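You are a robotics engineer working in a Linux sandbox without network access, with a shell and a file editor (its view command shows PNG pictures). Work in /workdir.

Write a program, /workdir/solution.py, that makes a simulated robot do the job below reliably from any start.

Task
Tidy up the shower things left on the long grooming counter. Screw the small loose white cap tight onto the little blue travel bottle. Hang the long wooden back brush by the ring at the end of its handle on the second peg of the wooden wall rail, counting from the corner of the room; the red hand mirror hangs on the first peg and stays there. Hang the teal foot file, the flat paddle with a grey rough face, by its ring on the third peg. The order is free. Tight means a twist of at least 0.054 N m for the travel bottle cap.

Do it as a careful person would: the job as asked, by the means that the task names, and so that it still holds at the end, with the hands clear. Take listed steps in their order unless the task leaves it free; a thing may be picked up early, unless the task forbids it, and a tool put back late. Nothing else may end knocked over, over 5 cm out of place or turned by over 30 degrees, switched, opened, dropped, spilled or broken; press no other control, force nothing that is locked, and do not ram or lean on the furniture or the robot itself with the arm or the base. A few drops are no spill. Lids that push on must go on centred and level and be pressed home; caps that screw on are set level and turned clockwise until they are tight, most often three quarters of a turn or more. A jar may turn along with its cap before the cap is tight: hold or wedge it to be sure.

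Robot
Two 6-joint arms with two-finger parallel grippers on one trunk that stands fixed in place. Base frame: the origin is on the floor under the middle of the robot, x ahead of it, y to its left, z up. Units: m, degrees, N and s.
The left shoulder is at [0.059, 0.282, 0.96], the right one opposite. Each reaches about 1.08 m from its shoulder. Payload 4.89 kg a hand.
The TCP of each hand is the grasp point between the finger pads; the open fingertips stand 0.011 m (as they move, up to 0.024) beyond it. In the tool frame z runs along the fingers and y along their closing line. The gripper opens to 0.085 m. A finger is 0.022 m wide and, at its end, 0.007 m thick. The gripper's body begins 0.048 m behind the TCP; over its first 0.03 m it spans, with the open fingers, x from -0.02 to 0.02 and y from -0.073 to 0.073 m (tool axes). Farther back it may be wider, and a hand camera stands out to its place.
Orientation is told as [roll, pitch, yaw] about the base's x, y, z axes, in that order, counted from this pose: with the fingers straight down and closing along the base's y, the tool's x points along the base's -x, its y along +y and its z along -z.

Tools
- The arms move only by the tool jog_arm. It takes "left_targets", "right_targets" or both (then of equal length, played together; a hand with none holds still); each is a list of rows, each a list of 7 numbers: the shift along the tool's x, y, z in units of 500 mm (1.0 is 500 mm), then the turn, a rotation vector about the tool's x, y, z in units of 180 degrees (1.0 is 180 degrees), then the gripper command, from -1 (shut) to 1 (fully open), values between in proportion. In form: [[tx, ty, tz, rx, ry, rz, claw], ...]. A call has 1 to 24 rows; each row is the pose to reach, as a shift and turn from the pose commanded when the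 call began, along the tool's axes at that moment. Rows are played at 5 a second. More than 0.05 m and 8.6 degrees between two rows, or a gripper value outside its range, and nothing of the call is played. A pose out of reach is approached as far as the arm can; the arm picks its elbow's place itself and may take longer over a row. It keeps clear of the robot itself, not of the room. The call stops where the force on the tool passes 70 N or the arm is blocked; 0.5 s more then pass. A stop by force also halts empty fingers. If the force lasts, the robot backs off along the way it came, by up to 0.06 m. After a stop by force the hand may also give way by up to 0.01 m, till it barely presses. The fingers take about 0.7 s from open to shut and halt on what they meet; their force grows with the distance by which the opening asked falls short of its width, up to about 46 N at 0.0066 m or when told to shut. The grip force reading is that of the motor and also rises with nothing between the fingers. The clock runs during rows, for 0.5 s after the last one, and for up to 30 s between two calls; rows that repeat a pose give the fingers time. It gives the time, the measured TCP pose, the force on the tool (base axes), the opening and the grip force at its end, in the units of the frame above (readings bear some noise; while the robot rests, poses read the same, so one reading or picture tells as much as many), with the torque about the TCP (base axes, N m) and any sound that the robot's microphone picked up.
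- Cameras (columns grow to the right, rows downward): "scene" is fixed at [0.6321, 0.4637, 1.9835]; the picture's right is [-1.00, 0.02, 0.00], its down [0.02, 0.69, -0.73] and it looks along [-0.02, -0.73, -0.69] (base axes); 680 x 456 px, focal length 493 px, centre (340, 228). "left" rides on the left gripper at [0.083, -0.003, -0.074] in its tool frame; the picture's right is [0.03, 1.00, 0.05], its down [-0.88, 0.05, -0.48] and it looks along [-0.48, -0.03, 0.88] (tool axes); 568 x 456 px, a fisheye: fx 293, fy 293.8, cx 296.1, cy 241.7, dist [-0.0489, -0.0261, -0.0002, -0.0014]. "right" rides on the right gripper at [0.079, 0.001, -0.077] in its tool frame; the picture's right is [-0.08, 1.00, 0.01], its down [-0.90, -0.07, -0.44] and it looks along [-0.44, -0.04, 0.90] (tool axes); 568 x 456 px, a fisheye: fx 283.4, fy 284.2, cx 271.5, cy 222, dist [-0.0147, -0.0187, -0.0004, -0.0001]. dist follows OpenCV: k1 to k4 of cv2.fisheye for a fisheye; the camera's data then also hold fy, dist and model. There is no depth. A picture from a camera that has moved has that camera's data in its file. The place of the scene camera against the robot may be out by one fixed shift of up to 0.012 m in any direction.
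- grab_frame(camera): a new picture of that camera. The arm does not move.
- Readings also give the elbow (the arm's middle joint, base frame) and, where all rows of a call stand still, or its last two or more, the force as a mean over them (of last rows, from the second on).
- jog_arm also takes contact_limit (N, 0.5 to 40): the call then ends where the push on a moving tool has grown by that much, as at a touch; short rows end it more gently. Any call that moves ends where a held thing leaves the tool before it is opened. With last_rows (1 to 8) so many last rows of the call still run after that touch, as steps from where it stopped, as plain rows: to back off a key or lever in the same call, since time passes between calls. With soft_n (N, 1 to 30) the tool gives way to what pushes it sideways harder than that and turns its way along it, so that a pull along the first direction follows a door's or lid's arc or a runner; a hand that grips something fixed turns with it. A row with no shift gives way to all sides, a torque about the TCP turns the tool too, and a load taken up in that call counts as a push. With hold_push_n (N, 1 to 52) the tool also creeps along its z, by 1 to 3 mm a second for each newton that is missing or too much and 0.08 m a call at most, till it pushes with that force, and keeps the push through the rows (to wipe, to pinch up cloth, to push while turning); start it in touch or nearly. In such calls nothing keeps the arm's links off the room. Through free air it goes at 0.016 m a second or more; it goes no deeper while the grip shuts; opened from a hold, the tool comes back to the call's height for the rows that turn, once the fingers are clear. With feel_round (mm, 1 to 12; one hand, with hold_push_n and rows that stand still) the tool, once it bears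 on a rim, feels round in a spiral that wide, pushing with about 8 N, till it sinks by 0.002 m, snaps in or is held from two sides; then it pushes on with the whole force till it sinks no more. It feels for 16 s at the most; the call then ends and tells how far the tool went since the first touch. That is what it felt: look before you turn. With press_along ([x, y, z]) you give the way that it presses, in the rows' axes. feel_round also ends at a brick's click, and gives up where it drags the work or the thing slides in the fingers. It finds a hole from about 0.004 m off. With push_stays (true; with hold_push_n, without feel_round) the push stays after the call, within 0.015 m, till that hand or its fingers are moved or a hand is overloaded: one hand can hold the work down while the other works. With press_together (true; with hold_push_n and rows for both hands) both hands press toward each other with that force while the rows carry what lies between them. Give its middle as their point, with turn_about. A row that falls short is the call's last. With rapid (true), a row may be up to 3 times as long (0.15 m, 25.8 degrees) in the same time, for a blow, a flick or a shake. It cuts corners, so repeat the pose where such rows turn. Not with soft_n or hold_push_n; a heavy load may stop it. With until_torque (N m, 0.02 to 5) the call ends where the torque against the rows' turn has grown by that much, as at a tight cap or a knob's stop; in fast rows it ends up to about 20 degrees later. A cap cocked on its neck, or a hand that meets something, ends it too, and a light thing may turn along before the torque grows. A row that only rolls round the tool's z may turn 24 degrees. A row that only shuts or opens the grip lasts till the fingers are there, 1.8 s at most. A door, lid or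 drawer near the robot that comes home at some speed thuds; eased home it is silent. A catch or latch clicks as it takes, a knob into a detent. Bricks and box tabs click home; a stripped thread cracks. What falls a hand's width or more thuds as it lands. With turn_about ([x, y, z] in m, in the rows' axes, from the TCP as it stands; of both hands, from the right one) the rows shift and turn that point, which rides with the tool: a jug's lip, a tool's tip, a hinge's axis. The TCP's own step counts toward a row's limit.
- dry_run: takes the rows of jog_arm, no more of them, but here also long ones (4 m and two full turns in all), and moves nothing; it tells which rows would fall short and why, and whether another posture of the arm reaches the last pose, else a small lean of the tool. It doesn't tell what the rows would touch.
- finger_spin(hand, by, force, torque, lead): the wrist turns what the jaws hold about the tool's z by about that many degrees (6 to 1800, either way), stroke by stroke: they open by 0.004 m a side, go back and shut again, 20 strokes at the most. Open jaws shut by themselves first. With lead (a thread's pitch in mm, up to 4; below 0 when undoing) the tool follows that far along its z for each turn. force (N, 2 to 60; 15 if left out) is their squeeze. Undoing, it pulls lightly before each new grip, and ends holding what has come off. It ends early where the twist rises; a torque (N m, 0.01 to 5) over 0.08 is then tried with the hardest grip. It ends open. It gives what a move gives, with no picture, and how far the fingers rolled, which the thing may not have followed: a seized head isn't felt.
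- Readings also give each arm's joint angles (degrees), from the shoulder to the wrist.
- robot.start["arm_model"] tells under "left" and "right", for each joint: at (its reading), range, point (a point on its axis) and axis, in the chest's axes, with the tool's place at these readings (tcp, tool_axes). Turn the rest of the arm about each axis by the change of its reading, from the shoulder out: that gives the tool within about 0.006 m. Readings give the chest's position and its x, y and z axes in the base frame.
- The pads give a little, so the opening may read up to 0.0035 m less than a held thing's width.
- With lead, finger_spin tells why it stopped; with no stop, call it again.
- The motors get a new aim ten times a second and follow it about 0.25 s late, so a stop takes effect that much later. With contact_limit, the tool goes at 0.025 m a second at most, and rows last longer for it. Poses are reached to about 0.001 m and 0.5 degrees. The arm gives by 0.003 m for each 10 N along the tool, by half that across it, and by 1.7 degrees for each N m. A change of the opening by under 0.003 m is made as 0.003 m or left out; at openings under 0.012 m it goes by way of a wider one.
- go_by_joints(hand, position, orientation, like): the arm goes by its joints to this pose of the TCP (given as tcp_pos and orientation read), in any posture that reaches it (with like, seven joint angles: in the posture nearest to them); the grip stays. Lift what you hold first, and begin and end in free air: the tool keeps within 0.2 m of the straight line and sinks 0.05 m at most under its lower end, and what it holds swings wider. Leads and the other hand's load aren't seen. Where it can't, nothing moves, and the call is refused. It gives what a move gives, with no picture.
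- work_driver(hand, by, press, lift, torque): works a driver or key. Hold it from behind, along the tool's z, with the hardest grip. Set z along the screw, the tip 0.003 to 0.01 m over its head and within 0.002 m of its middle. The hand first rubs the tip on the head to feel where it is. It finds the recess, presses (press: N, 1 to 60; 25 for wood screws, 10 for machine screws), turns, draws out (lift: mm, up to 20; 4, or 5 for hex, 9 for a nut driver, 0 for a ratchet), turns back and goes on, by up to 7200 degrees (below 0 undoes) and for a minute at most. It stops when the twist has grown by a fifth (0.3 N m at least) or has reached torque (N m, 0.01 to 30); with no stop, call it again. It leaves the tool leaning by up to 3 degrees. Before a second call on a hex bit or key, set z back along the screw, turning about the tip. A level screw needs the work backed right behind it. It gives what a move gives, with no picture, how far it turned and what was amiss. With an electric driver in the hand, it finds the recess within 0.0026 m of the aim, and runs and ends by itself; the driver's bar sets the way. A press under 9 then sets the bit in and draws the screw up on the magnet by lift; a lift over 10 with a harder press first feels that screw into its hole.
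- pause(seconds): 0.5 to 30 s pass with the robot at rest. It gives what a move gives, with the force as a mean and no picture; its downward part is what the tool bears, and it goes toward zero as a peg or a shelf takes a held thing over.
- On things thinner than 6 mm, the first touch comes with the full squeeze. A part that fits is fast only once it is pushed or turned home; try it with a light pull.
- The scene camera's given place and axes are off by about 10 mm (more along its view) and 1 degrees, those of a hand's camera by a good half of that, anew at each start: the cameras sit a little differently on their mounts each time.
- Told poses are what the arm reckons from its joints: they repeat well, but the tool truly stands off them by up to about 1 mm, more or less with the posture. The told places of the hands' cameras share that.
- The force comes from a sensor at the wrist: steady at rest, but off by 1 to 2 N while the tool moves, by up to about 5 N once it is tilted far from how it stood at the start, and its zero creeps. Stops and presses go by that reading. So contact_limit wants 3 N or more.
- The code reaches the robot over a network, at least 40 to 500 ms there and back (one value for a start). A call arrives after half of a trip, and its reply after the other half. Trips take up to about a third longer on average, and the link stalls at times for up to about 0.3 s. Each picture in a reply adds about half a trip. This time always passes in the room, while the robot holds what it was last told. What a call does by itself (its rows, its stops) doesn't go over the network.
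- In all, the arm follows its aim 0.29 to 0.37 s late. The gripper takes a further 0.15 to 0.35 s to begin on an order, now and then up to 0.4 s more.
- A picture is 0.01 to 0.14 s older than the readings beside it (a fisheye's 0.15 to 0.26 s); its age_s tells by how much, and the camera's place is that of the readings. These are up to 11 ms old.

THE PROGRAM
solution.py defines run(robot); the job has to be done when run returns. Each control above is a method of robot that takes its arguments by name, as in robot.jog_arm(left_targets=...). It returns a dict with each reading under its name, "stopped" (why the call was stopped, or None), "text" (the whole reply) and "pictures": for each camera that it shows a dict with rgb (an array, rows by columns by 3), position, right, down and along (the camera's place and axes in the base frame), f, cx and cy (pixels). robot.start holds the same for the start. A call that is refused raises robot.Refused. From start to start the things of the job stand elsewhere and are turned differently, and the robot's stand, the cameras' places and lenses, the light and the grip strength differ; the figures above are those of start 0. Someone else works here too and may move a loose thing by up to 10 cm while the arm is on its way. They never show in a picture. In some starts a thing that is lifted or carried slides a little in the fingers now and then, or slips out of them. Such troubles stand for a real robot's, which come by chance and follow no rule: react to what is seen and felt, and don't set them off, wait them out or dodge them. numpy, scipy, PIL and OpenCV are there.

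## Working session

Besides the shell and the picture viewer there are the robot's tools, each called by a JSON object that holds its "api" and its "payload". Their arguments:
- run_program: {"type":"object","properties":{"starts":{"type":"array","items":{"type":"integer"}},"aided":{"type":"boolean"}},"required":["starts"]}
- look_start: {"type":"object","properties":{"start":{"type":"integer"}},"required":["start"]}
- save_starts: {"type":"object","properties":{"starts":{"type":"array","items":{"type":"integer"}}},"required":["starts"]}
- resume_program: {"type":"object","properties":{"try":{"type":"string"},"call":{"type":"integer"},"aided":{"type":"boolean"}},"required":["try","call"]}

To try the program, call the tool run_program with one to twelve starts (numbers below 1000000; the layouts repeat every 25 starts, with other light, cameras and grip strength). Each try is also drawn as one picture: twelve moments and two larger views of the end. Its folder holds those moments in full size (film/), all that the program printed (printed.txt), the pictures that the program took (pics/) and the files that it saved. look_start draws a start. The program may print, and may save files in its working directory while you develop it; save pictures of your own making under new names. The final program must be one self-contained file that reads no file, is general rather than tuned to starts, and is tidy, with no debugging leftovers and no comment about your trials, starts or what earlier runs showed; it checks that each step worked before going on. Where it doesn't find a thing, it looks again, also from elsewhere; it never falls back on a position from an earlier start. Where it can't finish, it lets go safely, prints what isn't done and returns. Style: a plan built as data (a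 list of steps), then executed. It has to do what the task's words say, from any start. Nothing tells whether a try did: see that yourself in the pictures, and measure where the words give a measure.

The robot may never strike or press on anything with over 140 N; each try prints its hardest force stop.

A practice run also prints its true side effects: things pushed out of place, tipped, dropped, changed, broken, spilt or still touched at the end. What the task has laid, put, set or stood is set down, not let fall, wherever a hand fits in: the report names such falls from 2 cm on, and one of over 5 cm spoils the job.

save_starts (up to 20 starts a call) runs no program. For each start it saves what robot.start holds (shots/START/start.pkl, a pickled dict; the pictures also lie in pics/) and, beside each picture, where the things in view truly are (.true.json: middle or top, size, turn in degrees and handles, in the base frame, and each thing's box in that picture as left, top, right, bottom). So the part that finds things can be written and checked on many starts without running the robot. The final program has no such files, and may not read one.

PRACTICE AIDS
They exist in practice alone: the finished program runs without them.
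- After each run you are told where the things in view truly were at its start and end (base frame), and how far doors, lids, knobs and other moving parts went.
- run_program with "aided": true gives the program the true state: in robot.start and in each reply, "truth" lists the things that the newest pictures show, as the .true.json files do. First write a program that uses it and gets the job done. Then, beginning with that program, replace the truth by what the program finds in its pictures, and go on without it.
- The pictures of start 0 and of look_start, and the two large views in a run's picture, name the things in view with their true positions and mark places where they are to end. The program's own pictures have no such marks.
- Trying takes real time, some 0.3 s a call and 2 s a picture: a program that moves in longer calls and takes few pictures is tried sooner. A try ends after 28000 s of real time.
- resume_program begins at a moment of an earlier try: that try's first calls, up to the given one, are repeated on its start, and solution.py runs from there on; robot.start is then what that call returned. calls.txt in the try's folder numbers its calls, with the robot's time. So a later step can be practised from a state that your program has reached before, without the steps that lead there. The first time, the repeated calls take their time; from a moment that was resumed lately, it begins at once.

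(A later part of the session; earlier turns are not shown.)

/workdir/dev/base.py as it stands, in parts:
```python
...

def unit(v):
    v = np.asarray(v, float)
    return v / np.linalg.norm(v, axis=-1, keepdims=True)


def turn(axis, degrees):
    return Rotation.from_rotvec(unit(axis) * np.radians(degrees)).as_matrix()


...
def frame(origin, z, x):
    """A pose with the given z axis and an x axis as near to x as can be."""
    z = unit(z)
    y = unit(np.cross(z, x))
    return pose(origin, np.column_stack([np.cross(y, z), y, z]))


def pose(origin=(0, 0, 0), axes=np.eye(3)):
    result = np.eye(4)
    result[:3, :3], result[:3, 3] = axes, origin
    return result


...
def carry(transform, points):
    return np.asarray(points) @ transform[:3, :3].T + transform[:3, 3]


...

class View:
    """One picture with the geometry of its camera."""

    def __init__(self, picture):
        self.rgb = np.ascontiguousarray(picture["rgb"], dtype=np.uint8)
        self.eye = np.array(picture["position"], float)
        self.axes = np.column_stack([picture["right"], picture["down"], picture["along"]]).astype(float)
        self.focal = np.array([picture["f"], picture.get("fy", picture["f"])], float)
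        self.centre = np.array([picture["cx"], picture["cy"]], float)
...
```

{"api": "run_program", "payload": {"starts": [0,1,2,3,4,5,6,8,9,10,12,13], "aided": true}}

```text
start 0: the program ran to its end; ended at 84 s after 40 calls; force stops 0; side effects: none; picture: runs/013_start0/film.png
truly, at the start (base frame, m): travel shampoo bottle middle [0.861, -0.082, 0.898], turned 27.0 degrees; back brush middle [0.866, -0.389, 0.87], turned -89.0 degrees; second peg top [0.962, -0.682, 1.342], turned 176.0 degrees; pumice foot file middle [0.697, -0.367, 0.862], turned -105.0 degrees; third peg top [0.853, -0.674, 1.342], turned 176.0 degrees
truly, at the end (base frame, m): travel shampoo bottle middle [0.861, -0.082, 0.898], turned 27.0 degrees; back brush middle [0.866, -0.389, 0.87], turned -89.0 degrees; second peg top [0.962, -0.682, 1.342], turned 176.0 degrees; pumice foot file middle [0.697, -0.367, 0.862], turned -105.0 degrees; third peg top [0.853, -0.674, 1.342], turned 176.0 degrees; travel bottle cap middle [0.758, -0.15, 0.864], turned -4.0 degrees; sponge middle [0.972, -0.186, 0.873]; curling iron clamp middle [0.945, -0.529, 0.896], turned to -0.0 degrees (shut 0.0, open 22.0); gel nail tip stand middle [1.057, -0.309, 0.873], turned -4.0 degrees; gel nail tip stand middle [1.055, -0.344, 0.873], turned -4.0 degrees; gel nail tip stand middle [1.052, -0.38, 0.873], turned -4.0 degrees; curling iron middle [0.944, -0.542, 0.873], turned -94.0 degrees; rechargeable battery middle [1.057, -0.444, 0.883], turned -94.0 degrees; toothbrush middle [1.033, -0.116, 0.866], turned -96.0 degrees; rechargeable battery middle [1.055, -0.474, 0.883], turned -94.0 degrees; rechargeable battery middle [1.052, -0.504, 0.883], turned -94.0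 degrees
truly, parts that move: curling iron clamp turns from 0 (shut) to 22 (open) degrees: -0 at the start, -0 to -0 on the way, -0 at the end; curling iron switch slides from 0 (shut) to 12 (open) mm: 0 at the start, 0 to 0 on the way, 0 at the end; nail lamp start button slides from 0 (shut) to 3 (open) mm: -0 at the start, -0 to -0 on the way, -0 at the end; battery tester test button slides from 0 (shut) to 3 (open) mm: -0 at the start, -0 to -0 on the way, -0 at the end; right counter top drawer slides from 0 (shut) to 504 (open) mm: 0 at the start, 0 to 0 on the way, 0 at the end; electric toothbrush power button slides from 0 (shut) to 3 (open) mm: -0 at the start, -0 to -0 on the way, -0 at the end
err [ 0.3 -0.5  0. ] 0.25 74.1
err [-0.5  0.6  0.1] 0.15 76.0
err [ 0.6 -0.7 -0.1] 0.35 77.2
err [-0.5  0.3  0.2] 0.15 78.4

start 1: the program ran to its end; ended at 71 s after 39 calls; force stops 0; side effects: none; picture: runs/013_start1/film.png
truly, at the start (base frame, m): travel shampoo bottle middle [0.618, -0.284, 0.908], turned 146.0 degrees; back brush middle [0.807, -0.26, 0.88], turned -90.0 degrees; second peg top [0.934, -0.544, 1.352], turned 179.0 degrees; pumice foot file middle [0.708, -0.304, 0.872], turned -78.0 degrees; third peg top [0.824, -0.542, 1.352], turned 179.0 degrees
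truly, at the end (base frame, m): travel shampoo bottle middle [0.618, -0.284, 0.908], turned 146.0 degrees; back brush middle [0.807, -0.26, 0.88], turned -90.0 degrees; second peg top [0.934, -0.544, 1.352], turned 179.0 degrees; pumice foot file middle [0.708, -0.304, 0.872], turned -78.0 degrees; third peg top [0.824, -0.542, 1.352], turned 179.0 degrees; travel bottle cap middle [0.7, -0.032, 0.875], turned 4.0 degrees; sponge middle [0.915, -0.049, 0.883]; gel nail tip stand middle [0.971, -0.188, 0.883], turned -35.0 degrees; rechargeable battery middle [0.968, -0.289, 0.893], turned -111.0 degrees; curling iron clamp middle [0.908, -0.393, 0.906], turned to -0.0 degrees (shut 0.0, open 22.0); rechargeable battery middle [0.971, -0.335, 0.893], turned -133.0 degrees; alkaline battery middle [0.595, -0.243, 0.714], turned -86.0 degrees; gel nail tip stand middle [1.028, -0.127, 0.883], turned -47.0 degrees; curling iron middle [0.907, -0.405, 0.884], turned -91.0 degrees; gel nail tip stand middle [1.023, -0.261, 0.883], turned 51.0 degrees; alkaline battery middle [0.596, -0.282, 0.714], turned -108.0 degrees
truly, parts that move: curling iron clamp turns from 0 (shut) to 22 (open) degrees: -0 at the start, -0 to -0 on the way, -0 at the end; right counter top drawer slides from 0 (shut) to 504 (open) mm: 81.1 at the start, 81.1 to 81.1 on the way, 81.1 at the end; curling iron switch slides from 0 (shut) to 12 (open) mm: 0 at the start, 0 to 0 on the way, 0 at the end; nail lamp start button slides from 0 (shut) to 3 (open) mm: -0 at the start, -0 to -0 on the way, -0 at the end; battery tester test button slides from 0 (shut) to 3 (open) mm: -0 at the start, -0 to -0 on the way, -0 at the end
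err [-0.5 -0.3  0.3] 0.33 62.0
err [ 0.4 -0.1 -0.6] 0.47 63.2
err [0.4 1.3 0.6] 0.24 64.2
err [-0.3 -0.9 -0.8] 0.33 65.2

start 2: the program ran to its end; ended at 70 s after 40 calls; force stops 0; side effects: none; picture: runs/013_start2/film.png
truly, at the start (base frame, m): travel shampoo bottle middle [0.409, -0.428, 0.908], turned 112.0 degrees; back brush middle [0.399, -0.705, 0.88], turned -143.0 degrees; second peg top [0.321, -0.991, 1.351], turned 140.0 degrees; pumice foot file middle [0.321, -0.645, 0.872], turned -143.0 degrees; third peg top [0.236, -0.921, 1.351], turned 140.0 degrees
truly, at the end (base frame, m): travel shampoo bottle middle [0.409, -0.428, 0.908], turned 112.0 degrees; back brush middle [0.399, -0.705, 0.88], turned -143.0 degrees; second peg top [0.321, -0.991, 1.351], turned 140.0 degrees; pumice foot file middle [0.321, -0.645, 0.872], turned -143.0 degrees; third peg top [0.236, -0.921, 1.351], turned 140.0 degrees; travel bottle cap middle [0.462, -0.439, 0.874], turned -40.0 degrees; sponge middle [0.615, -0.592, 0.883]; curling iron clamp middle [0.395, -0.857, 0.906], turned to -0.0 degrees (shut 0.0, open 22.0); gel nail tip stand middle [0.615, -0.741, 0.883], turned -40.0 degrees; gel nail tip stand middle [0.592, -0.769, 0.883], turned -40.0 degrees; gel nail tip stand middle [0.569, -0.796, 0.883], turned -40.0 degrees; curling iron middle [0.387, -0.866, 0.883], turned -130.0 degrees; rechargeable battery middle [0.536, -0.851, 0.893], turned -130.0 degrees; toothbrush middle [0.706, -0.57, 0.875], turned -132.0 degrees; rechargeable battery middle [0.517, -0.874, 0.893], turned -130.0 degrees; rechargeable battery middle [0.498, -0.897, 0.893], turned -130.0 degrees
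truly, parts that move: curling iron clamp turns from 0 (shut) to 22 (open) degrees: -0 at the start, -0 to -0 on the way, -0 at the end; curling iron switch slides from 0 (shut) to 12 (open) mm: 0 at the start, 0 to 0 on the way, 0 at the end; battery tester test button slides from 0 (shut) to 3 (open) mm: -0 at the start, -0 to -0 on the way, -0 at the end; nail lamp start button slides from 0 (shut) to 3 (open) mm: -0 at the start, -0 to -0 on the way, -0 at the end; right counter top drawer slides from 0 (shut) to 504 (open) mm: 0 at the start, 0 to 0 on the way, 0 at the end
err [-0.3  0.  -0.2] 0.5 61.2
err [-0.  -0.2  0.1] 0.46 62.3
err [-0.  -0.3  0.2] 0.22 63.2
err [ 0.1 -0.2  0.2] 0.22 64.1

start 3: the program ran to its end; ended at 71 s after 40 calls; force stops 0; side effects: none; picture: runs/013_start3/film.png
truly, at the start (base frame, m): travel shampoo bottle middle [0.91, -0.099, 0.906], turned 174.0 degrees; back brush middle [0.83, -0.227, 0.878], turned -92.0 degrees; second peg top [0.978, -0.481, 1.349], turned -176.0 degrees; pumice foot file middle [0.719, -0.247, 0.87], turned -96.0 degrees; third peg top [0.868, -0.488, 1.349], turned -176.0 degrees
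truly, at the end (base frame, m): travel shampoo bottle middle [0.91, -0.099, 0.906], turned 174.0 degrees; back brush middle [0.83, -0.227, 0.878], turned -92.0 degrees; second peg top [0.978, -0.481, 1.349], turned -176.0 degrees; pumice foot file middle [0.719, -0.247, 0.87], turned -96.0 degrees; third peg top [0.868, -0.488, 1.349], turned -176.0 degrees; travel bottle cap middle [0.693, 0.023, 0.872], turned -34.0 degrees; sponge middle [0.917, 0.011, 0.881]; gel nail tip stand middle [0.964, -0.117, 0.881], turned 21.0 degrees; curling iron clamp middle [0.939, -0.332, 0.904], turned to -0.0 degrees (shut 0.0, open 22.0); gel nail tip stand middle [1.024, -0.101, 0.881], turned -42.0 degrees; rechargeable battery middle [0.996, -0.272, 0.891], turned -97.0 degrees; gel nail tip stand middle [1.019, -0.188, 0.881], turned 23.0 degrees; curling iron middle [0.94, -0.344, 0.881], turned -86.0 degrees; rechargeable battery middle [1.038, -0.256, 0.891], turned -123.0 degrees; rechargeable battery middle [1.01, -0.31, 0.891], turned -61.0 degrees; toothbrush middle [0.968, 0.09, 0.873], turned -88.0 degrees
truly, parts that move: curling iron clamp turns from 0 (shut) to 22 (open) degrees: -0 at the start, -0 to -0 on the way, -0 at the end; right counter top drawer slides from 0 (shut) to 504 (open) mm: 45 at the start, 45 to 45 on the way, 45 at the end; curling iron switch slides from 0 (shut) to 12 (open) mm: 0 at the start, 0 to 0 on the way, 0 at the end; nail lamp start button slides from 0 (shut) to 3 (open) mm: -0 at the start, -0 to -0 on the way, -0 at the end; battery tester test button slides from 0 (shut) to 3 (open) mm: -0 at the start, -0 to -0 on the way, -0 at the end
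err [-0.4 -0.3 -0.4] 0.23 62.0
err [0.4 0.3 0.6] 0.48 63.1
err [ 0.1  0.1 -0.8] 0.23 64.1
err [-0.2 -0.7  0.5] 0.23 65.1

start 4: the program ran to its end; ended at 73 s after 39 calls; force stops 0; side effects: none; picture: runs/013_start4/film.png
truly, at the start (base frame, m): travel shampoo bottle middle [0.842, -0.257, 0.898], turned -164.0 degrees; back brush middle [0.758, -0.287, 0.87], turned -82.0 degrees; second peg top [0.896, -0.566, 1.341], turned 180.0 degrees; pumice foot file middle [0.653, -0.32, 0.862], turned -87.0 degrees; third peg top [0.786, -0.566, 1.341], turned 180.0 degrees
truly, at the end (base frame, m): travel shampoo bottle middle [0.842, -0.257, 0.898], turned -164.0 degrees; back brush middle [0.758, -0.287, 0.87], turned -82.0 degrees; second peg top [0.896, -0.566, 1.341], turned 180.0 degrees; pumice foot file middle [0.653, -0.32, 0.862], turned -87.0 degrees; third peg top [0.786, -0.566, 1.341], turned 180.0 degrees; travel bottle cap middle [0.652, -0.05, 0.864], turned 0.0 degrees; sponge middle [0.868, -0.071, 0.873]; curling iron clamp middle [0.867, -0.415, 0.896], turned to -0.0 degrees (shut 0.0, open 22.0); gel nail tip stand middle [0.963, -0.186, 0.873], turned 0.0 degrees; gel nail tip stand middle [0.963, -0.222, 0.873], turned 0.0 degrees; gel nail tip stand middle [0.963, -0.258, 0.873], turned 0.0 degrees; curling iron middle [0.867, -0.427, 0.873], turned -90.0 degrees; rechargeable battery middle [0.973, -0.321, 0.883], turned -90.0 degrees; toothbrush middle [0.924, 0.004, 0.865], turned -92.0 degrees; rechargeable battery middle [0.972, -0.351, 0.883], turned -90.0 degrees; rechargeable battery middle [0.972, -0.381, 0.883], turned -90.0 degrees
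truly, parts that move: curling iron clamp turns from 0 (shut) to 22 (open) degrees: -0 at the start, -0 to -0 on the way, -0 at the end; battery tester test button slides from 0 (shut) to 3 (open) mm: -0 at the start, -0 to -0 on the way, -0 at the end; curling iron switch slides from 0 (shut) to 12 (open) mm: 0 at the start, 0 to 0 on the way, 0 at the end; nail lamp start button slides from 0 (shut) to 3 (open) mm: -0 at the start, -0 to -0 on the way, -0 at the end; right counter top drawer slides from 0 (shut) to 504 (open) mm: 0 at the start, 0 to 0 on the way, 0 at the end
err [-0.2 -0.3 -0.5] 0.22 63.8
err [-0.1 -0.2 -0.4] 0.18 65.1
err [ 0.1 -0.1  0.7] 0.18 66.1
err [-0.2  0.2 -0.7] 0.36 67.2

start 5: the program ran to its end; ended at 72 s after 40 calls; force stops 0; side effects: none; picture: runs/013_start5/film.png
truly, at the start (base frame, m): travel shampoo bottle middle [0.695, -0.186, 0.901], turned 20.0 degrees; back brush middle [0.88, -0.268, 0.873], turned -98.0 degrees; second peg top [1.024, -0.531, 1.344], turned -178.0 degrees; pumice foot file middle [0.75, -0.281, 0.865], turned -140.0 degrees; third peg top [0.914, -0.535, 1.344], turned -178.0 degrees
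truly, at the end (base frame, m): travel shampoo bottle middle [0.695, -0.186, 0.901], turned 20.0 degrees; back brush middle [0.88, -0.268, 0.873], turned -98.0 degrees; second peg top [1.024, -0.531, 1.344], turned -178.0 degrees; pumice foot file middle [0.75, -0.281, 0.865], turned -140.0 degrees; third peg top [0.914, -0.535, 1.344], turned -178.0 degrees; travel bottle cap middle [0.752, -0.032, 0.867], turned 33.0 degrees; sponge middle [0.974, -0.037, 0.875]; curling iron clamp middle [0.989, -0.381, 0.899], turned to -0.0 degrees (shut 0.0, open 22.0); gel nail tip stand middle [1.074, -0.148, 0.876], turned 2.0 degrees; gel nail tip stand middle [1.075, -0.184, 0.876], turned 2.0 degrees; gel nail tip stand middle [1.077, -0.22, 0.876], turned 2.0 degrees; curling iron middle [0.989, -0.394, 0.876], turned -88.0 degrees; rechargeable battery middle [1.09, -0.283, 0.885], turned -88.0 degrees; toothbrush middle [1.027, 0.04, 0.868], turned -90.0 degrees; rechargeable battery middle [1.091, -0.313, 0.885], turned -88.0 degrees; rechargeable battery middle [1.092, -0.343, 0.885], turned -88.0 degrees
truly, parts that move: curling iron clamp turns from 0 (shut) to 22 (open) degrees: -0 at the start, -0 to -0 on the way, -0 at the end; battery tester test button slides from 0 (shut) to 3 (open) mm: -0 at the start, -0 to -0 on the way, -0 at the end; curling iron switch slides from 0 (shut) to 12 (open) mm: 0 at the start, 0 to 0 on the way, 0 at the end; nail lamp start button slides from 0 (shut) to 3 (open) mm: -0 at the start, -0 to -0 on the way, -0 at the end; right counter top drawer slides from 0 (shut) to 504 (open) mm: 0 at the start, 0 to 0 on the way, 0 at the end
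err [ 0.3  0.2 -0.1] 0.38 63.5
err [ 0.2  0.2 -0.1] 0.4 64.5
err [0.2 0.2 0. ] 0.21 65.5
err [-0.7  0.3 -0.3] 0.21 66.4

start 6: the program ran to its end; ended at 84 s after 39 calls; force stops 0; side effects: none; picture: runs/013_start6/film.png
truly, at the start (base frame, m): travel shampoo bottle middle [0.602, -0.308, 0.892], turned 85.0 degrees; back brush middle [0.764, -0.351, 0.864], turned -98.0 degrees; second peg top [0.858, -0.627, 1.335], turned 174.0 degrees; pumice foot file middle [0.667, -0.369, 0.856], turned -84.0 degrees; third peg top [0.749, -0.616, 1.335], turned 174.0 degrees
truly, at the end (base frame, m): travel shampoo bottle middle [0.602, -0.308, 0.892], turned 85.0 degrees; back brush middle [0.764, -0.351, 0.864], turned -98.0 degrees; second peg top [0.858, -0.627, 1.335], turned 174.0 degrees; pumice foot file middle [0.667, -0.369, 0.856], turned -84.0 degrees; third peg top [0.749, -0.616, 1.335], turned 174.0 degrees; travel bottle cap middle [0.666, -0.09, 0.858], turned -6.0 degrees; sponge middle [0.879, -0.131, 0.866]; curling iron clamp middle [0.845, -0.474, 0.89], turned to -0.0 degrees (shut 0.0, open 22.0); gel nail tip stand middle [0.962, -0.255, 0.867], turned -6.0 degrees; gel nail tip stand middle [0.958, -0.291, 0.867], turned -6.0 degrees; gel nail tip stand middle [0.955, -0.327, 0.867], turned -6.0 degrees; curling iron middle [0.843, -0.486, 0.867], turned -96.0 degrees; rechargeable battery middle [0.958, -0.391, 0.876], turned -96.0 degrees; toothbrush middle [0.941, -0.062, 0.859], turned -98.0 degrees; rechargeable battery middle [0.955, -0.421, 0.876], turned -96.0 degrees; rechargeable battery middle [0.952, -0.45, 0.876], turned -96.0 degrees
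truly, parts that move: curling iron clamp turns from 0 (shut) to 22 (open) degrees: -0 at the start, -0 to -0 on the way, -0 at the end; curling iron switch slides from 0 (shut) to 12 (open) mm: 0 at the start, 0 to 0 on the way, 0 at the end; nail lamp start button slides from 0 (shut) to 3 (open) mm: -0 at the start, -0 to -0 on the way, -0 at the end; battery tester test button slides from 0 (shut) to 3 (open) mm: -0 at the start, -0 to -0 on the way, -0 at the end; right counter top drawer slides from 0 (shut) to 504 (open) mm: 0 at the start, 0 to 0 on the way, 0 at the end
err [ 0.2  0.  -0.5] 0.35 73.5
err [0.3 0.  0.9] 0.33 75.4
err [ 0.3  0.2 -0.2] 0.54 76.7
err [-0.3 -0.5 -0.1] 0.54 78.0

start 8: the program ran to its end; ended at 68 s after 40 calls; force stops 0; side effects: none; picture: runs/013_start8/film.png
truly, at the start (base frame, m): travel shampoo bottle middle [0.652, 0.213, 0.902], turned 9.0 degrees; back brush middle [0.847, -0.149, 0.874], turned -94.0 degrees; second peg top [1.01, -0.4, 1.345], turned -173.0 degrees; pumice foot file middle [0.755, -0.162, 0.866], turned -76.0 degrees; third peg top [0.901, -0.413, 1.345], turned -173.0 degrees
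truly, at the end (base frame, m): travel shampoo bottle middle [0.652, 0.213, 0.902], turned 9.0 degrees; back brush middle [0.847, -0.149, 0.874], turned -94.0 degrees; second peg top [1.01, -0.4, 1.345], turned -173.0 degrees; pumice foot file middle [0.755, -0.162, 0.866], turned -76.0 degrees; third peg top [0.901, -0.413, 1.345], turned -173.0 degrees; travel bottle cap middle [0.705, 0.082, 0.868], turned 7.0 degrees; sponge middle [0.922, 0.088, 0.876]; curling iron clamp middle [0.963, -0.253, 0.9], turned to -0.0 degrees (shut 0.0, open 22.0); gel nail tip stand middle [1.03, -0.014, 0.877], turned 7.0 degrees; gel nail tip stand middle [1.034, -0.05, 0.877], turned 7.0 degrees; gel nail tip stand middle [1.038, -0.086, 0.877], turned 7.0 degrees; curling iron middle [0.964, -0.266, 0.877], turned -83.0 degrees; rechargeable battery middle [1.056, -0.147, 0.887], turned -83.0 degrees; toothbrush middle [0.968, 0.169, 0.869], turned -85.0 degrees; rechargeable battery middle [1.06, -0.177, 0.887], turned -83.0 degrees; rechargeable battery middle [1.063, -0.207, 0.887], turned -83.0 degrees
truly, parts that move: curling iron clamp turns from 0 (shut) to 22 (open) degrees: -0 at the start, -0 to -0 on the way, -0 at the end; right counter top drawer slides from 0 (shut) to 504 (open) mm: 73.9 at the start, 73.9 to 73.9 on the way, 73.9 at the end; curling iron switch slides from 0 (shut) to 12 (open) mm: 0 at the start, 0 to 0 on the way, 0 at the end; nail lamp start button slides from 0 (shut) to 3 (open) mm: -0 at the start, -0 to -0 on the way, -0 at the end; battery tester test button slides from 0 (shut) to 3 (open) mm: -0 at the start, -0 to -0 on the way, -0 at the end
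err [-0.3  0.3  0.1] 0.32 60.5
err [-0.2  0.2  0. ] 0.31 61.4
err [1.  0.1 0.1] 0.64 62.2
err [-0.   0.1  0.2] 0.23 63.1

start 9: the program ran to its end; ended at 73 s after 39 calls; force stops 0; side effects: none; picture: runs/013_start9/film.png
truly, at the start (base frame, m): travel shampoo bottle middle [0.569, -0.34, 0.902], turned 36.0 degrees; back brush middle [0.753, -0.274, 0.874], turned -89.0 degrees; second peg top [0.87, -0.564, 1.346], turned 179.0 degrees; pumice foot file middle [0.639, -0.348, 0.866], turned -89.0 degrees; third peg top [0.76, -0.562, 1.346], turned 179.0 degrees
truly, at the end (base frame, m): travel shampoo bottle middle [0.569, -0.34, 0.902], turned 36.0 degrees; back brush middle [0.753, -0.274, 0.874], turned -89.0 degrees; second peg top [0.87, -0.564, 1.346], turned 179.0 degrees; pumice foot file middle [0.639, -0.348, 0.866], turned -89.0 degrees; third peg top [0.76, -0.562, 1.346], turned 179.0 degrees; travel bottle cap middle [0.634, -0.045, 0.868], turned -1.0 degrees; sponge middle [0.849, -0.068, 0.877]; curling iron clamp middle [0.843, -0.412, 0.9], turned to -0.0 degrees (shut 0.0, open 22.0); gel nail tip stand middle [0.942, -0.185, 0.877], turned -1.0 degrees; gel nail tip stand middle [0.942, -0.221, 0.877], turned -1.0 degrees; gel nail tip stand middle [0.941, -0.257, 0.877], turned -1.0 degrees; curling iron middle [0.843, -0.425, 0.877], turned -91.0 degrees; rechargeable battery middle [0.95, -0.32, 0.887], turned -91.0 degrees; toothbrush middle [0.906, 0.006, 0.87], turned -93.0 degrees; rechargeable battery middle [0.95, -0.35, 0.887], turned -91.0 degrees; rechargeable battery middle [0.949, -0.38, 0.887], turned -91.0 degrees
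truly, parts that move: curling iron clamp turns from 0 (shut) to 22 (open) degrees: -0 at the start, -0 to -0 on the way, -0 at the end; curling iron switch slides from 0 (shut) to 12 (open) mm: 0 at the start, 0 to 0 on the way, 0 at the end; nail lamp start button slides from 0 (shut) to 3 (open) mm: -0 at the start, -0 to -0 on the way, -0 at the end; battery tester test button slides from 0 (shut) to 3 (open) mm: -0 at the start, -0 to -0 on the way, -0 at the end; right counter top drawer slides from 0 (shut) to 504 (open) mm: 0 at the start, 0 to 0 on the way, 0 at the end
err [ 0.  -0.   0.2] 0.12 63.3
err [ 0.1 -0.1  0.1] 0.19 64.7
err [ 0.1 -0.1  0.1] 0.19 65.8
err [ 0.3 -0.   0.3] 0.5 66.8

start 10: the program ran to its end; ended at 68 s after 40 calls; force stops 0; side effects: none; picture: runs/013_start10/film.png
truly, at the start (base frame, m): travel shampoo bottle middle [0.679, -0.208, 0.905], turned 104.0 degrees; back brush middle [0.729, -0.401, 0.877], turned -84.0 degrees; second peg top [0.825, -0.679, 1.348], turned 174.0 degrees; pumice foot file middle [0.606, -0.348, 0.869], turned -111.0 degrees; third peg top [0.716, -0.667, 1.348], turned 174.0 degrees
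truly, at the end (base frame, m): travel shampoo bottle middle [0.679, -0.208, 0.905], turned 104.0 degrees; back brush middle [0.729, -0.401, 0.877], turned -84.0 degrees; second peg top [0.825, -0.679, 1.348], turned 174.0 degrees; pumice foot file middle [0.606, -0.348, 0.869], turned -111.0 degrees; third peg top [0.716, -0.667, 1.348], turned 174.0 degrees; travel bottle cap middle [0.637, -0.141, 0.871], turned -6.0 degrees; sponge middle [0.85, -0.184, 0.879]; curling iron clamp middle [0.813, -0.526, 0.903], turned to -0.0 degrees (shut 0.0, open 22.0); gel nail tip stand middle [0.932, -0.308, 0.88], turned -6.0 degrees; gel nail tip stand middle [0.928, -0.344, 0.88], turned -6.0 degrees; gel nail tip stand middle [0.924, -0.38, 0.88], turned -6.0 degrees; curling iron middle [0.812, -0.538, 0.88], turned -96.0 degrees; rechargeable battery middle [0.927, -0.444, 0.89], turned -96.0 degrees; toothbrush middle [0.913, -0.115, 0.872], turned -98.0 degrees; rechargeable battery middle [0.924, -0.473, 0.89], turned -96.0 degrees; rechargeable battery middle [0.921, -0.503, 0.89], turned -96.0 degrees
truly, parts that move: curling iron clamp turns from 0 (shut) to 22 (open) degrees: -0 at the start, -0 to -0 on the way, -0 at the end; curling iron switch slides from 0 (shut) to 12 (open) mm: 0 at the start, 0 to 0 on the way, 0 at the end; nail lamp start button slides from 0 (shut) to 3 (open) mm: -0 at the start, -0 to -0 on the way, -0 at the end; battery tester test button slides from 0 (shut) to 3 (open) mm: -0 at the start, -0 to -0 on the way, -0 at the end
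err [-0.1  0.1  0.1] 0.1 59.5
err [-0.1 -0.   0.1] 0.1 60.6
err [-0.1 -0.   0.2] 0.1 61.4
err [ 0.3  0.7 -1. ] 0.1 62.3

start 12: the program ran to its end; ended at 79 s after 40 calls; force stops 0; side effects: none; picture: runs/013_start12/film.png
truly, at the start (base frame, m): travel shampoo bottle middle [0.719, 0.081, 0.893], turned -80.0 degrees; back brush middle [0.888, -0.229, 0.865], turned -94.0 degrees; second peg top [1.044, -0.494, 1.336], turned -175.0 degrees; pumice foot file middle [0.774, -0.291, 0.857], turned -110.0 degrees; third peg top [0.934, -0.504, 1.336], turned -175.0 degrees
truly, at the end (base frame, m): travel shampoo bottle middle [0.719, 0.081, 0.893], turned -80.0 degrees; back brush middle [0.888, -0.229, 0.865], turned -94.0 degrees; second peg top [1.044, -0.494, 1.336], turned -175.0 degrees; pumice foot file middle [0.774, -0.291, 0.857], turned -110.0 degrees; third peg top [0.934, -0.504, 1.336], turned -175.0 degrees; travel bottle cap middle [0.754, -0.003, 0.859], turned 5.0 degrees; sponge middle [0.971, -0.003, 0.867]; curling iron clamp middle [1.001, -0.346, 0.891], turned to -0.0 degrees (shut 0.0, open 22.0); gel nail tip stand middle [1.076, -0.109, 0.868], turned 5.0 degrees; gel nail tip stand middle [1.079, -0.145, 0.868], turned 5.0 degrees; gel nail tip stand middle [1.082, -0.181, 0.868], turned 5.0 degrees; curling iron middle [1.003, -0.358, 0.868], turned -85.0 degrees; rechargeable battery middle [1.098, -0.243, 0.878], turned -85.0 degrees; toothbrush middle [1.019, 0.076, 0.86], turned -87.0 degrees; rechargeable battery middle [1.1, -0.273, 0.878], turned -85.0 degrees; rechargeable battery middle [1.103, -0.303, 0.878], turned -85.0 degrees
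truly, parts that move: curling iron clamp turns from 0 (shut) to 22 (open) degrees: -0 at the start, -0 to -0 on the way, -0 at the end; curling iron switch slides from 0 (shut) to 12 (open) mm: 0 at the start, 0 to 0 on the way, 0 at the end; nail lamp start button slides from 0 (shut) to 3 (open) mm: -0 at the start, -0 to -0 on the way, -0 at the end; battery tester test button slides from 0 (shut) to 3 (open) mm: -0 at the start, -0 to -0 on the way, -0 at the end; right counter top drawer slides from 0 (shut) to 504 (open) mm: 0 at the start, 0 to 0 on the way, 0 at the end
err [ 0.5 -0.1  0. ] 0.25 69.7
err [-0.2 -0.5  0.2] 0.32 71.1
err [ 0.   0.7 -0.3] 0.32 72.2
err [ 0.4 -0.2 -0.1] 0.2 73.3

start 13: the program ran to its end; ended at 76 s after 40 calls; force stops 0; side effects: none; picture: runs/013_start13/film.png
truly, at the start (base frame, m): travel shampoo bottle middle [0.85, -0.088, 0.897], turned -46.0 degrees; back brush middle [0.879, -0.379, 0.869], turned -95.0 degrees; second peg top [1.015, -0.644, 1.34], turned -177.0 degrees; pumice foot file middle [0.728, -0.414, 0.861], turned -60.0 degrees; third peg top [0.905, -0.649, 1.34], turned -177.0 degrees
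truly, at the end (base frame, m): travel shampoo bottle middle [0.85, -0.088, 0.897], turned -46.0 degrees; back brush middle [0.879, -0.379, 0.869], turned -95.0 degrees; second peg top [1.015, -0.644, 1.34], turned -177.0 degrees; pumice foot file middle [0.728, -0.414, 0.861], turned -60.0 degrees; third peg top [0.905, -0.649, 1.34], turned -177.0 degrees; travel bottle cap middle [0.747, -0.14, 0.863], turned 3.0 degrees; sponge middle [0.964, -0.151, 0.871]; curling iron clamp middle [0.979, -0.494, 0.895], turned to -0.0 degrees (shut 0.0, open 22.0); gel nail tip stand middle [1.064, -0.261, 0.872], turned 3.0 degrees; gel nail tip stand middle [1.065, -0.297, 0.872], turned 3.0 degrees; gel nail tip stand middle [1.067, -0.333, 0.872], turned 3.0 degrees; curling iron middle [0.98, -0.507, 0.872], turned -87.0 degrees; rechargeable battery middle [1.08, -0.396, 0.881], turned -87.0 degrees; toothbrush middle [1.016, -0.073, 0.864], turned -89.0 degrees; rechargeable battery middle [1.081, -0.426, 0.881], turned -87.0 degrees; rechargeable battery middle [1.082, -0.456, 0.881], turned -87.0 degrees
truly, parts that move: curling iron clamp turns from 0 (shut) to 22 (open) degrees: -0 at the start, -0 to -0 on the way, -0 at the end; curling iron switch slides from 0 (shut) to 12 (open) mm: 0 at the start, 0 to 0 on the way, 0 at the end; nail lamp start button slides from 0 (shut) to 3 (open) mm: -0 at the start, -0 to -0 on the way, -0 at the end; battery tester test button slides from 0 (shut) to 3 (open) mm: -0 at the start, -0 to -0 on the way, -0 at the end; right counter top drawer slides from 0 (shut) to 504 (open) mm: 0 at the start, 0 to 0 on the way, 0 at the end; electric toothbrush power button slides from 0 (shut) to 3 (open) mm: -0 at the start, -0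 to -0 on the way, -0 at the end
err [-0.6 -0.2  0.6] 0.27 67.6
err [ 0.4  0.1 -0.3] 0.45 68.8
err [-0.3 -0.5 -0.3] 0.34 69.9
err [0.  0.9 0.4] 0.26 70.9
```

```bash
cd /workdir/dev
cat > dd.py <<'E'
import pickle,cv2,numpy as np
np.set_printoptions(precision=1,suppress=True,linewidth=220)
STARTS=[0,1,2,3,4,5,6,8,9,10,12,13]
def ld(s,n,run='013'): return pickle.load(open(f'/workdir/runs/{run}_start{s}/{n}.pkl','rb'))
def things(s):
    out={}
    for n in 'B1 B2 B3 B4 R1 R3 c0'.split(): out.update({t['name']:t for t in ld(s,n)['truth']})
    return out
def get(T,k): return next((v for n,v in T.items() if k in n),None)
def sheet(ims,cols,name='z',scale=1):
    ims=[np.clip(i,0,255).astype(np.uint8) for i in ims]; ims=[np.dstack([i]*3) if i.ndim==2 else i for i in ims]
    if scale!=1: ims=[cv2.resize(i,None,fx=scale,fy=scale,interpolation=cv2.INTER_CUBIC if scale>1 else cv2.INTER_AREA) for i in ims]
    h=max(i.shape[0] for i in ims); w=max(i.shape[1] for i in ims); ims=[np.pad(i,((0,h-i.shape[0]),(0,w-i.shape[1]),(0,0))) for i in ims]
    while len(ims)%cols: ims.append(ims[0]*0)
    cv2.imwrite(f'/workdir/pics/{name}.png',np.vstack([np.hstack(ims[i:i+cols]) for i in range(0,len(ims),cols)])[...,::-1])
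E
python3 -c "
from dd import *
sheet([ld(s,n)['pic']['rgb'] for s in (3,6,10,12) for n in ('B1','B4','R1','R2','R3','o0')],6,scale=0.56)"
```

```text
(no output)
```

View /workdir/pics/z.png

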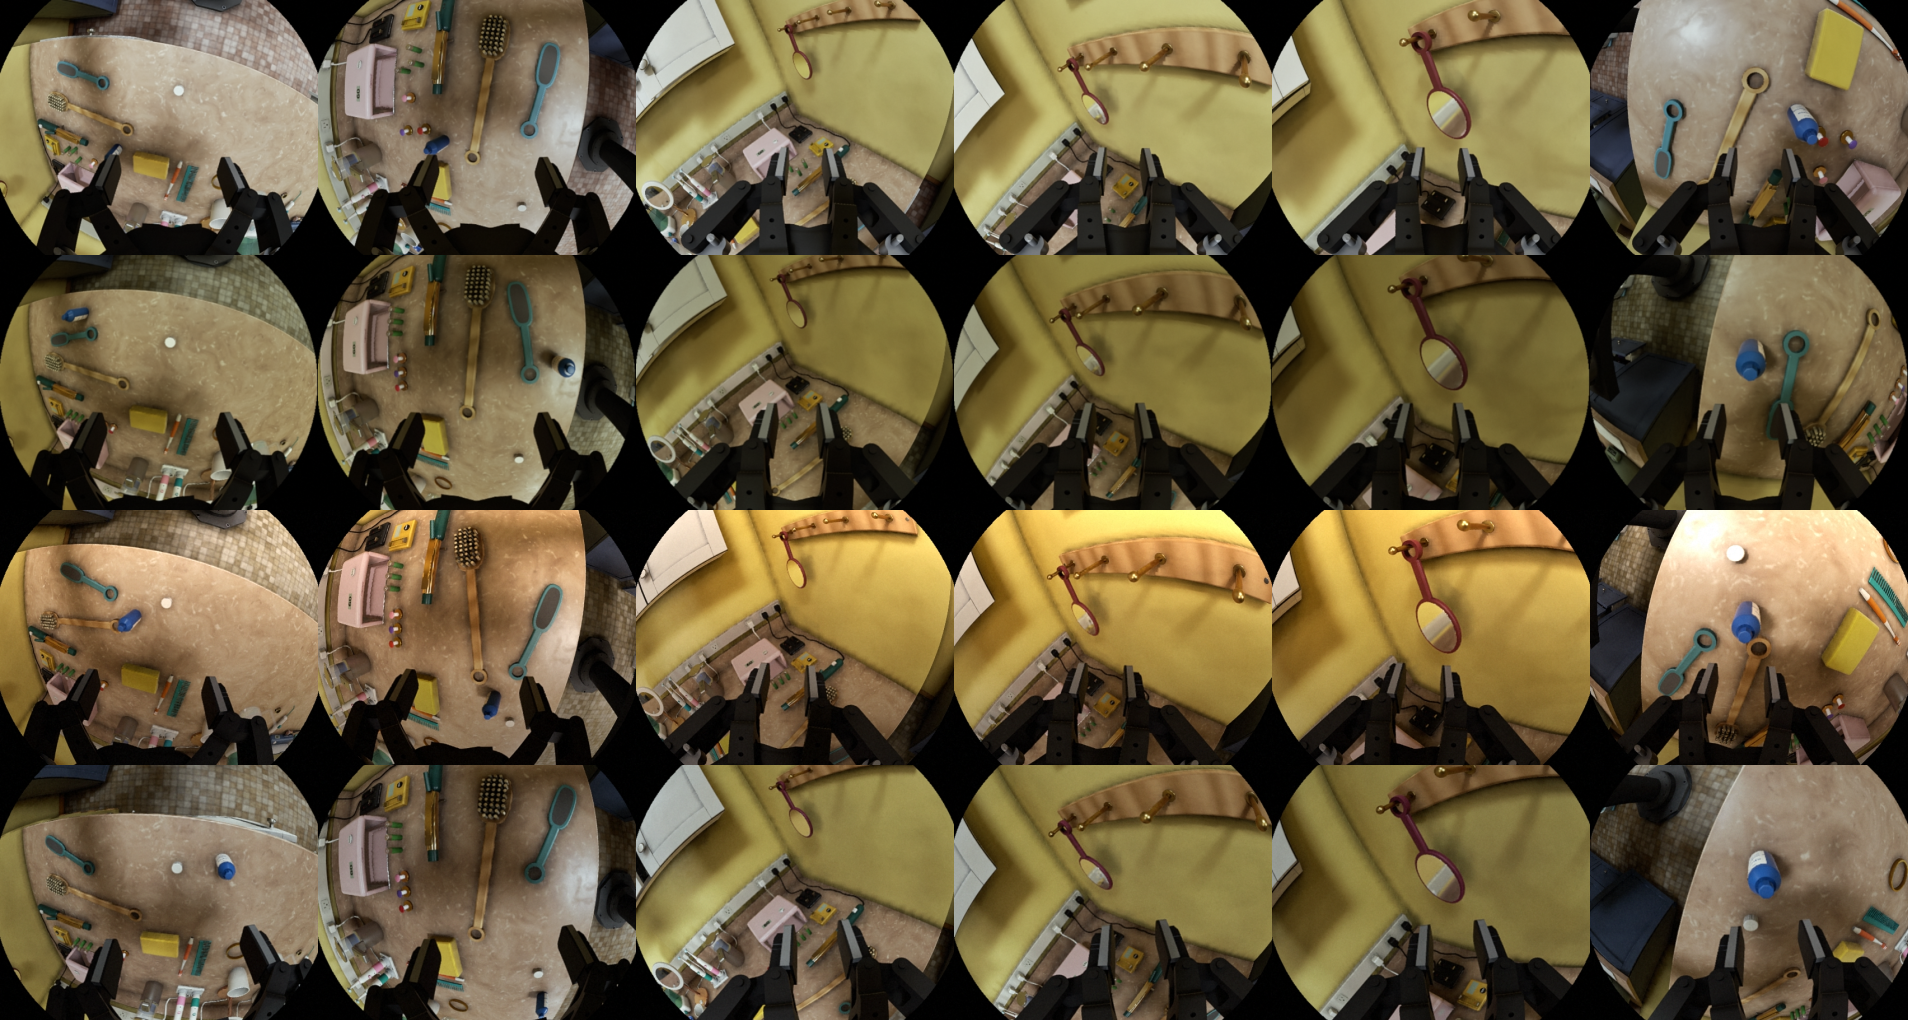

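```bash
cd /workdir/dev && python3 - <<'E'
s=open('base.py').read()
open('p1_geometry.py','w').write(s[s.index('def unit'):s.index('class View')].rstrip()+'\n')
E
cat > p0_head.py <<'E'
"""Caps the travel bottle and hangs the back brush and the foot file on the wall rail.

The right hand does the looking and the carrying; the left hand holds the bottle for the last twist.
Lengths are in metres, angles in degrees. The room frame has its origin on the counter where the front
edge meets the rail's wall, with x into the counter, y out of that wall and z up.
"""
import itertools
from dataclasses import dataclass

import cv2
import numpy as np
from scipy import ndimage
from scipy.optimize import least_squares
from scipy.spatial.transform import Rotation

X, Y, UP = np.eye(3)
FINGERS_DOWN = np.diag([-1.0, 1.0, -1.0])
MIRROR = np.diag([1.0, -1.0, 1.0])
LIGHT, RED, BLUE = range(3)


class Setback(Exception):
    """A step did not come out as it should."""
E
cat > p2_view.py <<'E'
class View:
    """One picture, with its camera's geometry and its colours as logarithmic light, redness and blueness."""

    def __init__(self, picture, mount):
        self.rgb = np.ascontiguousarray(picture["rgb"], dtype=np.uint8)
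        self.told = frame(picture["position"], picture["along"], picture["right"])
        self.focal = np.array([picture["f"], picture.get("fy", picture["f"])], float)
        self.centre = np.array([picture["cx"], picture["cy"]], float)
        self.dist = picture["dist"] if picture.get("model") == "fisheye" else None
        red, green, blue = np.log(self.rgb.astype(np.float32) + 12).transpose(2, 0, 1)
        self.tones = np.dstack([(red + green + blue) / 3, red - green, blue - green])
        self.open = self._open_pixels()
        self.remount(mount)

    def _open_pixels(self):
        """Where neither the black gripper nor the lens's rim is in the way."""
        peak = cv2.blur(self.rgb.max(axis=2), (3, 3))
        dark = ndimage.binary_opening(peak < 0.3 * np.percentile(peak, 70), iterations=3)
        labels, _ = ndimage.label(dark)
        outer = np.concatenate([labels[-1], labels[0, :5], labels[0, -5:]])
        return ~ndimage.binary_dilation(dark & np.isin(labels, outer), iterations=7)

    def remount(self, mount):
        """Corrects the told camera pose by a shift and a rotation vector in its own axes."""
        self.eye = carry(self.told, mount[:3])
        self.axes = self.told[:3, :3] @ Rotation.from_rotvec(mount[3:6]).as_matrix()

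    def _stretch(self, angle):
        return 1 + sum(k * angle ** (2 * n + 2) for n, k in enumerate(self.dist))

    def project(self, points):
        local = (np.asarray(points, float) - self.eye) @ self.axes
        if self.dist is None:
            return local[..., :2] / np.maximum(local[..., 2:], 1e-6) * self.focal + self.centre
        radius = np.maximum(np.linalg.norm(local[..., :2], axis=-1, keepdims=True), 1e-9)
        angle = np.arctan2(radius, local[..., 2:])
        return local[..., :2] / radius * angle * self._stretch(np.minimum(angle, 1.2)) * self.focal + self.centre

    def rays(self, pixels):
        flat = (np.asarray(pixels, float) - self.centre) / self.focal
        if self.dist is not None:
            angle = radius = np.maximum(np.linalg.norm(flat, axis=-1, keepdims=True), 1e-9)
            for _ in range(10):
                angle = np.minimum(radius / self._stretch(np.minimum(angle, 1.2)), 1.5)
            flat = flat / radius * np.tan(angle)
        return unit(np.concatenate([flat, np.ones_like(flat[..., :1])], axis=-1) @ self.axes.T)

    def at_height(self, pixels, height):
        rays = self.rays(pixels)
        return self.eye + rays * (height - self.eye[2]) / np.minimum(rays[..., 2:], -1e-3)

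    def read(self, pixels):
        """The tones at a grid of pixels, and whether each one lies in the open."""
        grid = np.asarray(pixels, np.float32)
        tones = cv2.remap(self.tones, grid, None, cv2.INTER_CUBIC, borderMode=cv2.BORDER_REPLICATE)
        return tones, cv2.remap(self.open.astype(np.uint8), grid, None, cv2.INTER_NEAREST) > 0

    def sample(self, points):
        return self.read(self.project(points))


def lattice(plane, xs, ys, cell):
    """Points on the x-y plane of a pose; columns run along its x and rows along its y."""
    x, y = np.meshgrid(np.arange(*xs, cell), np.arange(*ys, cell))
    return carry(plane, np.dstack([x, y, np.zeros_like(x)]))


def smooth(image, sigma):
    return cv2.GaussianBlur(np.asarray(image, np.float32), (0, 0), sigma)


def peak_of(score):
    return np.unravel_index(np.argmax(score), score.shape)
E
cat > p3_room.py <<'E'
def counter_height(first, second):
    """The level at which most of two pictures from above agree."""
    rows, columns = first.open.shape
    pixels = np.dstack(np.meshgrid(np.arange(0, columns, 2.0), np.arange(0, rows, 2.0)))
    rays = first.rays(pixels)
    steep = rays[..., 2] < -0.55

    def grain(tones):
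        return tones[..., LIGHT] - smooth(tones[..., LIGHT], 1.5)

    tones, seen = first.read(pixels)
    ours = grain(tones)
    heights = np.arange(0.70, 1.02, 0.005)
    likeness = []
    for height in heights:
        tones, also = second.sample(first.eye + rays * (height - first.eye[2]) / np.minimum(rays[..., 2:], -0.1))
        theirs = grain(tones)
        spread = np.sqrt(smooth(ours ** 2, 3) * smooth(theirs ** 2, 3)) + 1e-6
        likeness.append(smooth(ours * theirs, 3) / spread * (seen & also & steep))
    votes = np.argmax(likeness, axis=0)[np.max(likeness, axis=0) > 0.6]
    return heights[1 + np.argmax(ndimage.gaussian_filter1d(np.bincount(votes, minlength=len(heights))[1:-1] * 1.0, 1))]


def find_room(views, height):
    """The room frame, from the corner where the counter meets the yellow wall and the white cabinet front."""
    cell, best = 0.005, (0.0, None)
    below = np.array([*views[0].eye[:2], height])
    for yaw in np.arange(-60, 61, 1.5):
        points = lattice(pose(below, turn(UP, yaw)), (-0.2, 1.1), (-0.9, 0.8), cell)
        front, wall = 0, 0
        for view in views:
            tones, seen = view.sample(points)
            tones = smooth(tones, 1)
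            warm = tones[..., RED] - 0.5 * tones[..., BLUE]
            pink = tones[..., RED] + tones[..., BLUE]
            front += np.clip(np.roll(warm, -1, 1) - np.roll(warm, 2, 1), -0.1, 0.1) * seen
            wall += np.clip(np.roll(pink, -2, 0) - np.roll(pink, 2, 0), -0.2, 0.2) * seen
        front = ndimage.uniform_filter1d(front, 121, axis=0, origin=-60, mode="constant")
        wall = ndimage.uniform_filter1d(wall, 61, axis=1, origin=-30, mode="constant")
        score = np.maximum(front, 0) * np.maximum(wall, 0) / (0.02 * len(views) ** 2)
        if score.max() > best[0]:
            best = score.max(), pose(points[peak_of(score)], turn(UP, yaw))
    return best
E
cat > mk.sh <<'E'
#!/bin/bash
# builds /workdir/dev/sol.py from the parts
cd /workdir/dev; python3 - <<'P'
import glob
open('sol.py','w').write('\n\n\n'.join(open(f).read().strip('\n') for f in sorted(glob.glob('p[0-9]_*.py')))+'\n')
P
E
chmod +x mk.sh; ./mk.sh; cat > t7.py <<'E'
from sol import *
from dd import *
import time
for s in STARTS:
    S=ld(s,'start'); room=S['room']; V=[View(S['start']['pictures']['right'],np.zeros(6)),View(ld(s,'A1')['pic'],np.zeros(6))]
    t=time.time(); h=counter_height(*V); t1=time.time(); sc,r=find_room(V,h); d=np.linalg.inv(room)@r
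    print(s,'%.2f'%sc,d[:3,3]*1000,'%.1f'%np.degrees(d[1,0]),'%.1f %.1f'%(t1-t,time.time()-t1))
print({k:v for k,v in ld(0,'A1')['pic'].items() if k!='rgb'})
E
python3 t7.py
```

```text
0 0.43 [-42.1  17.1 -13. ] -1.8 0.5 1.5
1 0.76 [-39.1  12.7  12. ] -0.5 0.5 1.4
2 0.75 [-25.7   6.8  -7. ] -1.0 0.5 1.5
3 0.55 [-40.1  -2.2 -15. ] -0.6 0.5 1.5
4 0.82 [-28.8   5.7   3. ] 0.0 0.5 1.5
5 0.40 [-50.6  14.2  -5. ] -2.1 0.5 1.4
6 0.91 [-36.    6.5  -1. ] -0.2 0.5 1.6
8 0.68 [-49.3   6.   -6. ] -2.3 0.5 1.5
9 0.88 [-25.6  -0.8   3. ] 1.0 0.5 1.6
10 0.82 [-15.5  13.4  -9. ] 0.3 0.5 1.4
12 0.44 [-48.2  15.2   8. ] -0.7 0.5 1.5
13 0.56 [-29.   2.   4.] 0.4 0.5 1.6
{'position': array([ 0.2, -0.2,  1.5]), 'right': array([ 0.1,  1. , -0. ]), 'down': array([ 0.9, -0.1,  0.4]), 'along': array([ 0.4, -0. , -0.9]), 'f': 283.4, 'cx': 271.5, 'cy': 222.0, 'fy': 284.2, 'dist': array([-0., -0., -0., -0.]), 'model': 'fisheye', 'age_s': 0.185}
```

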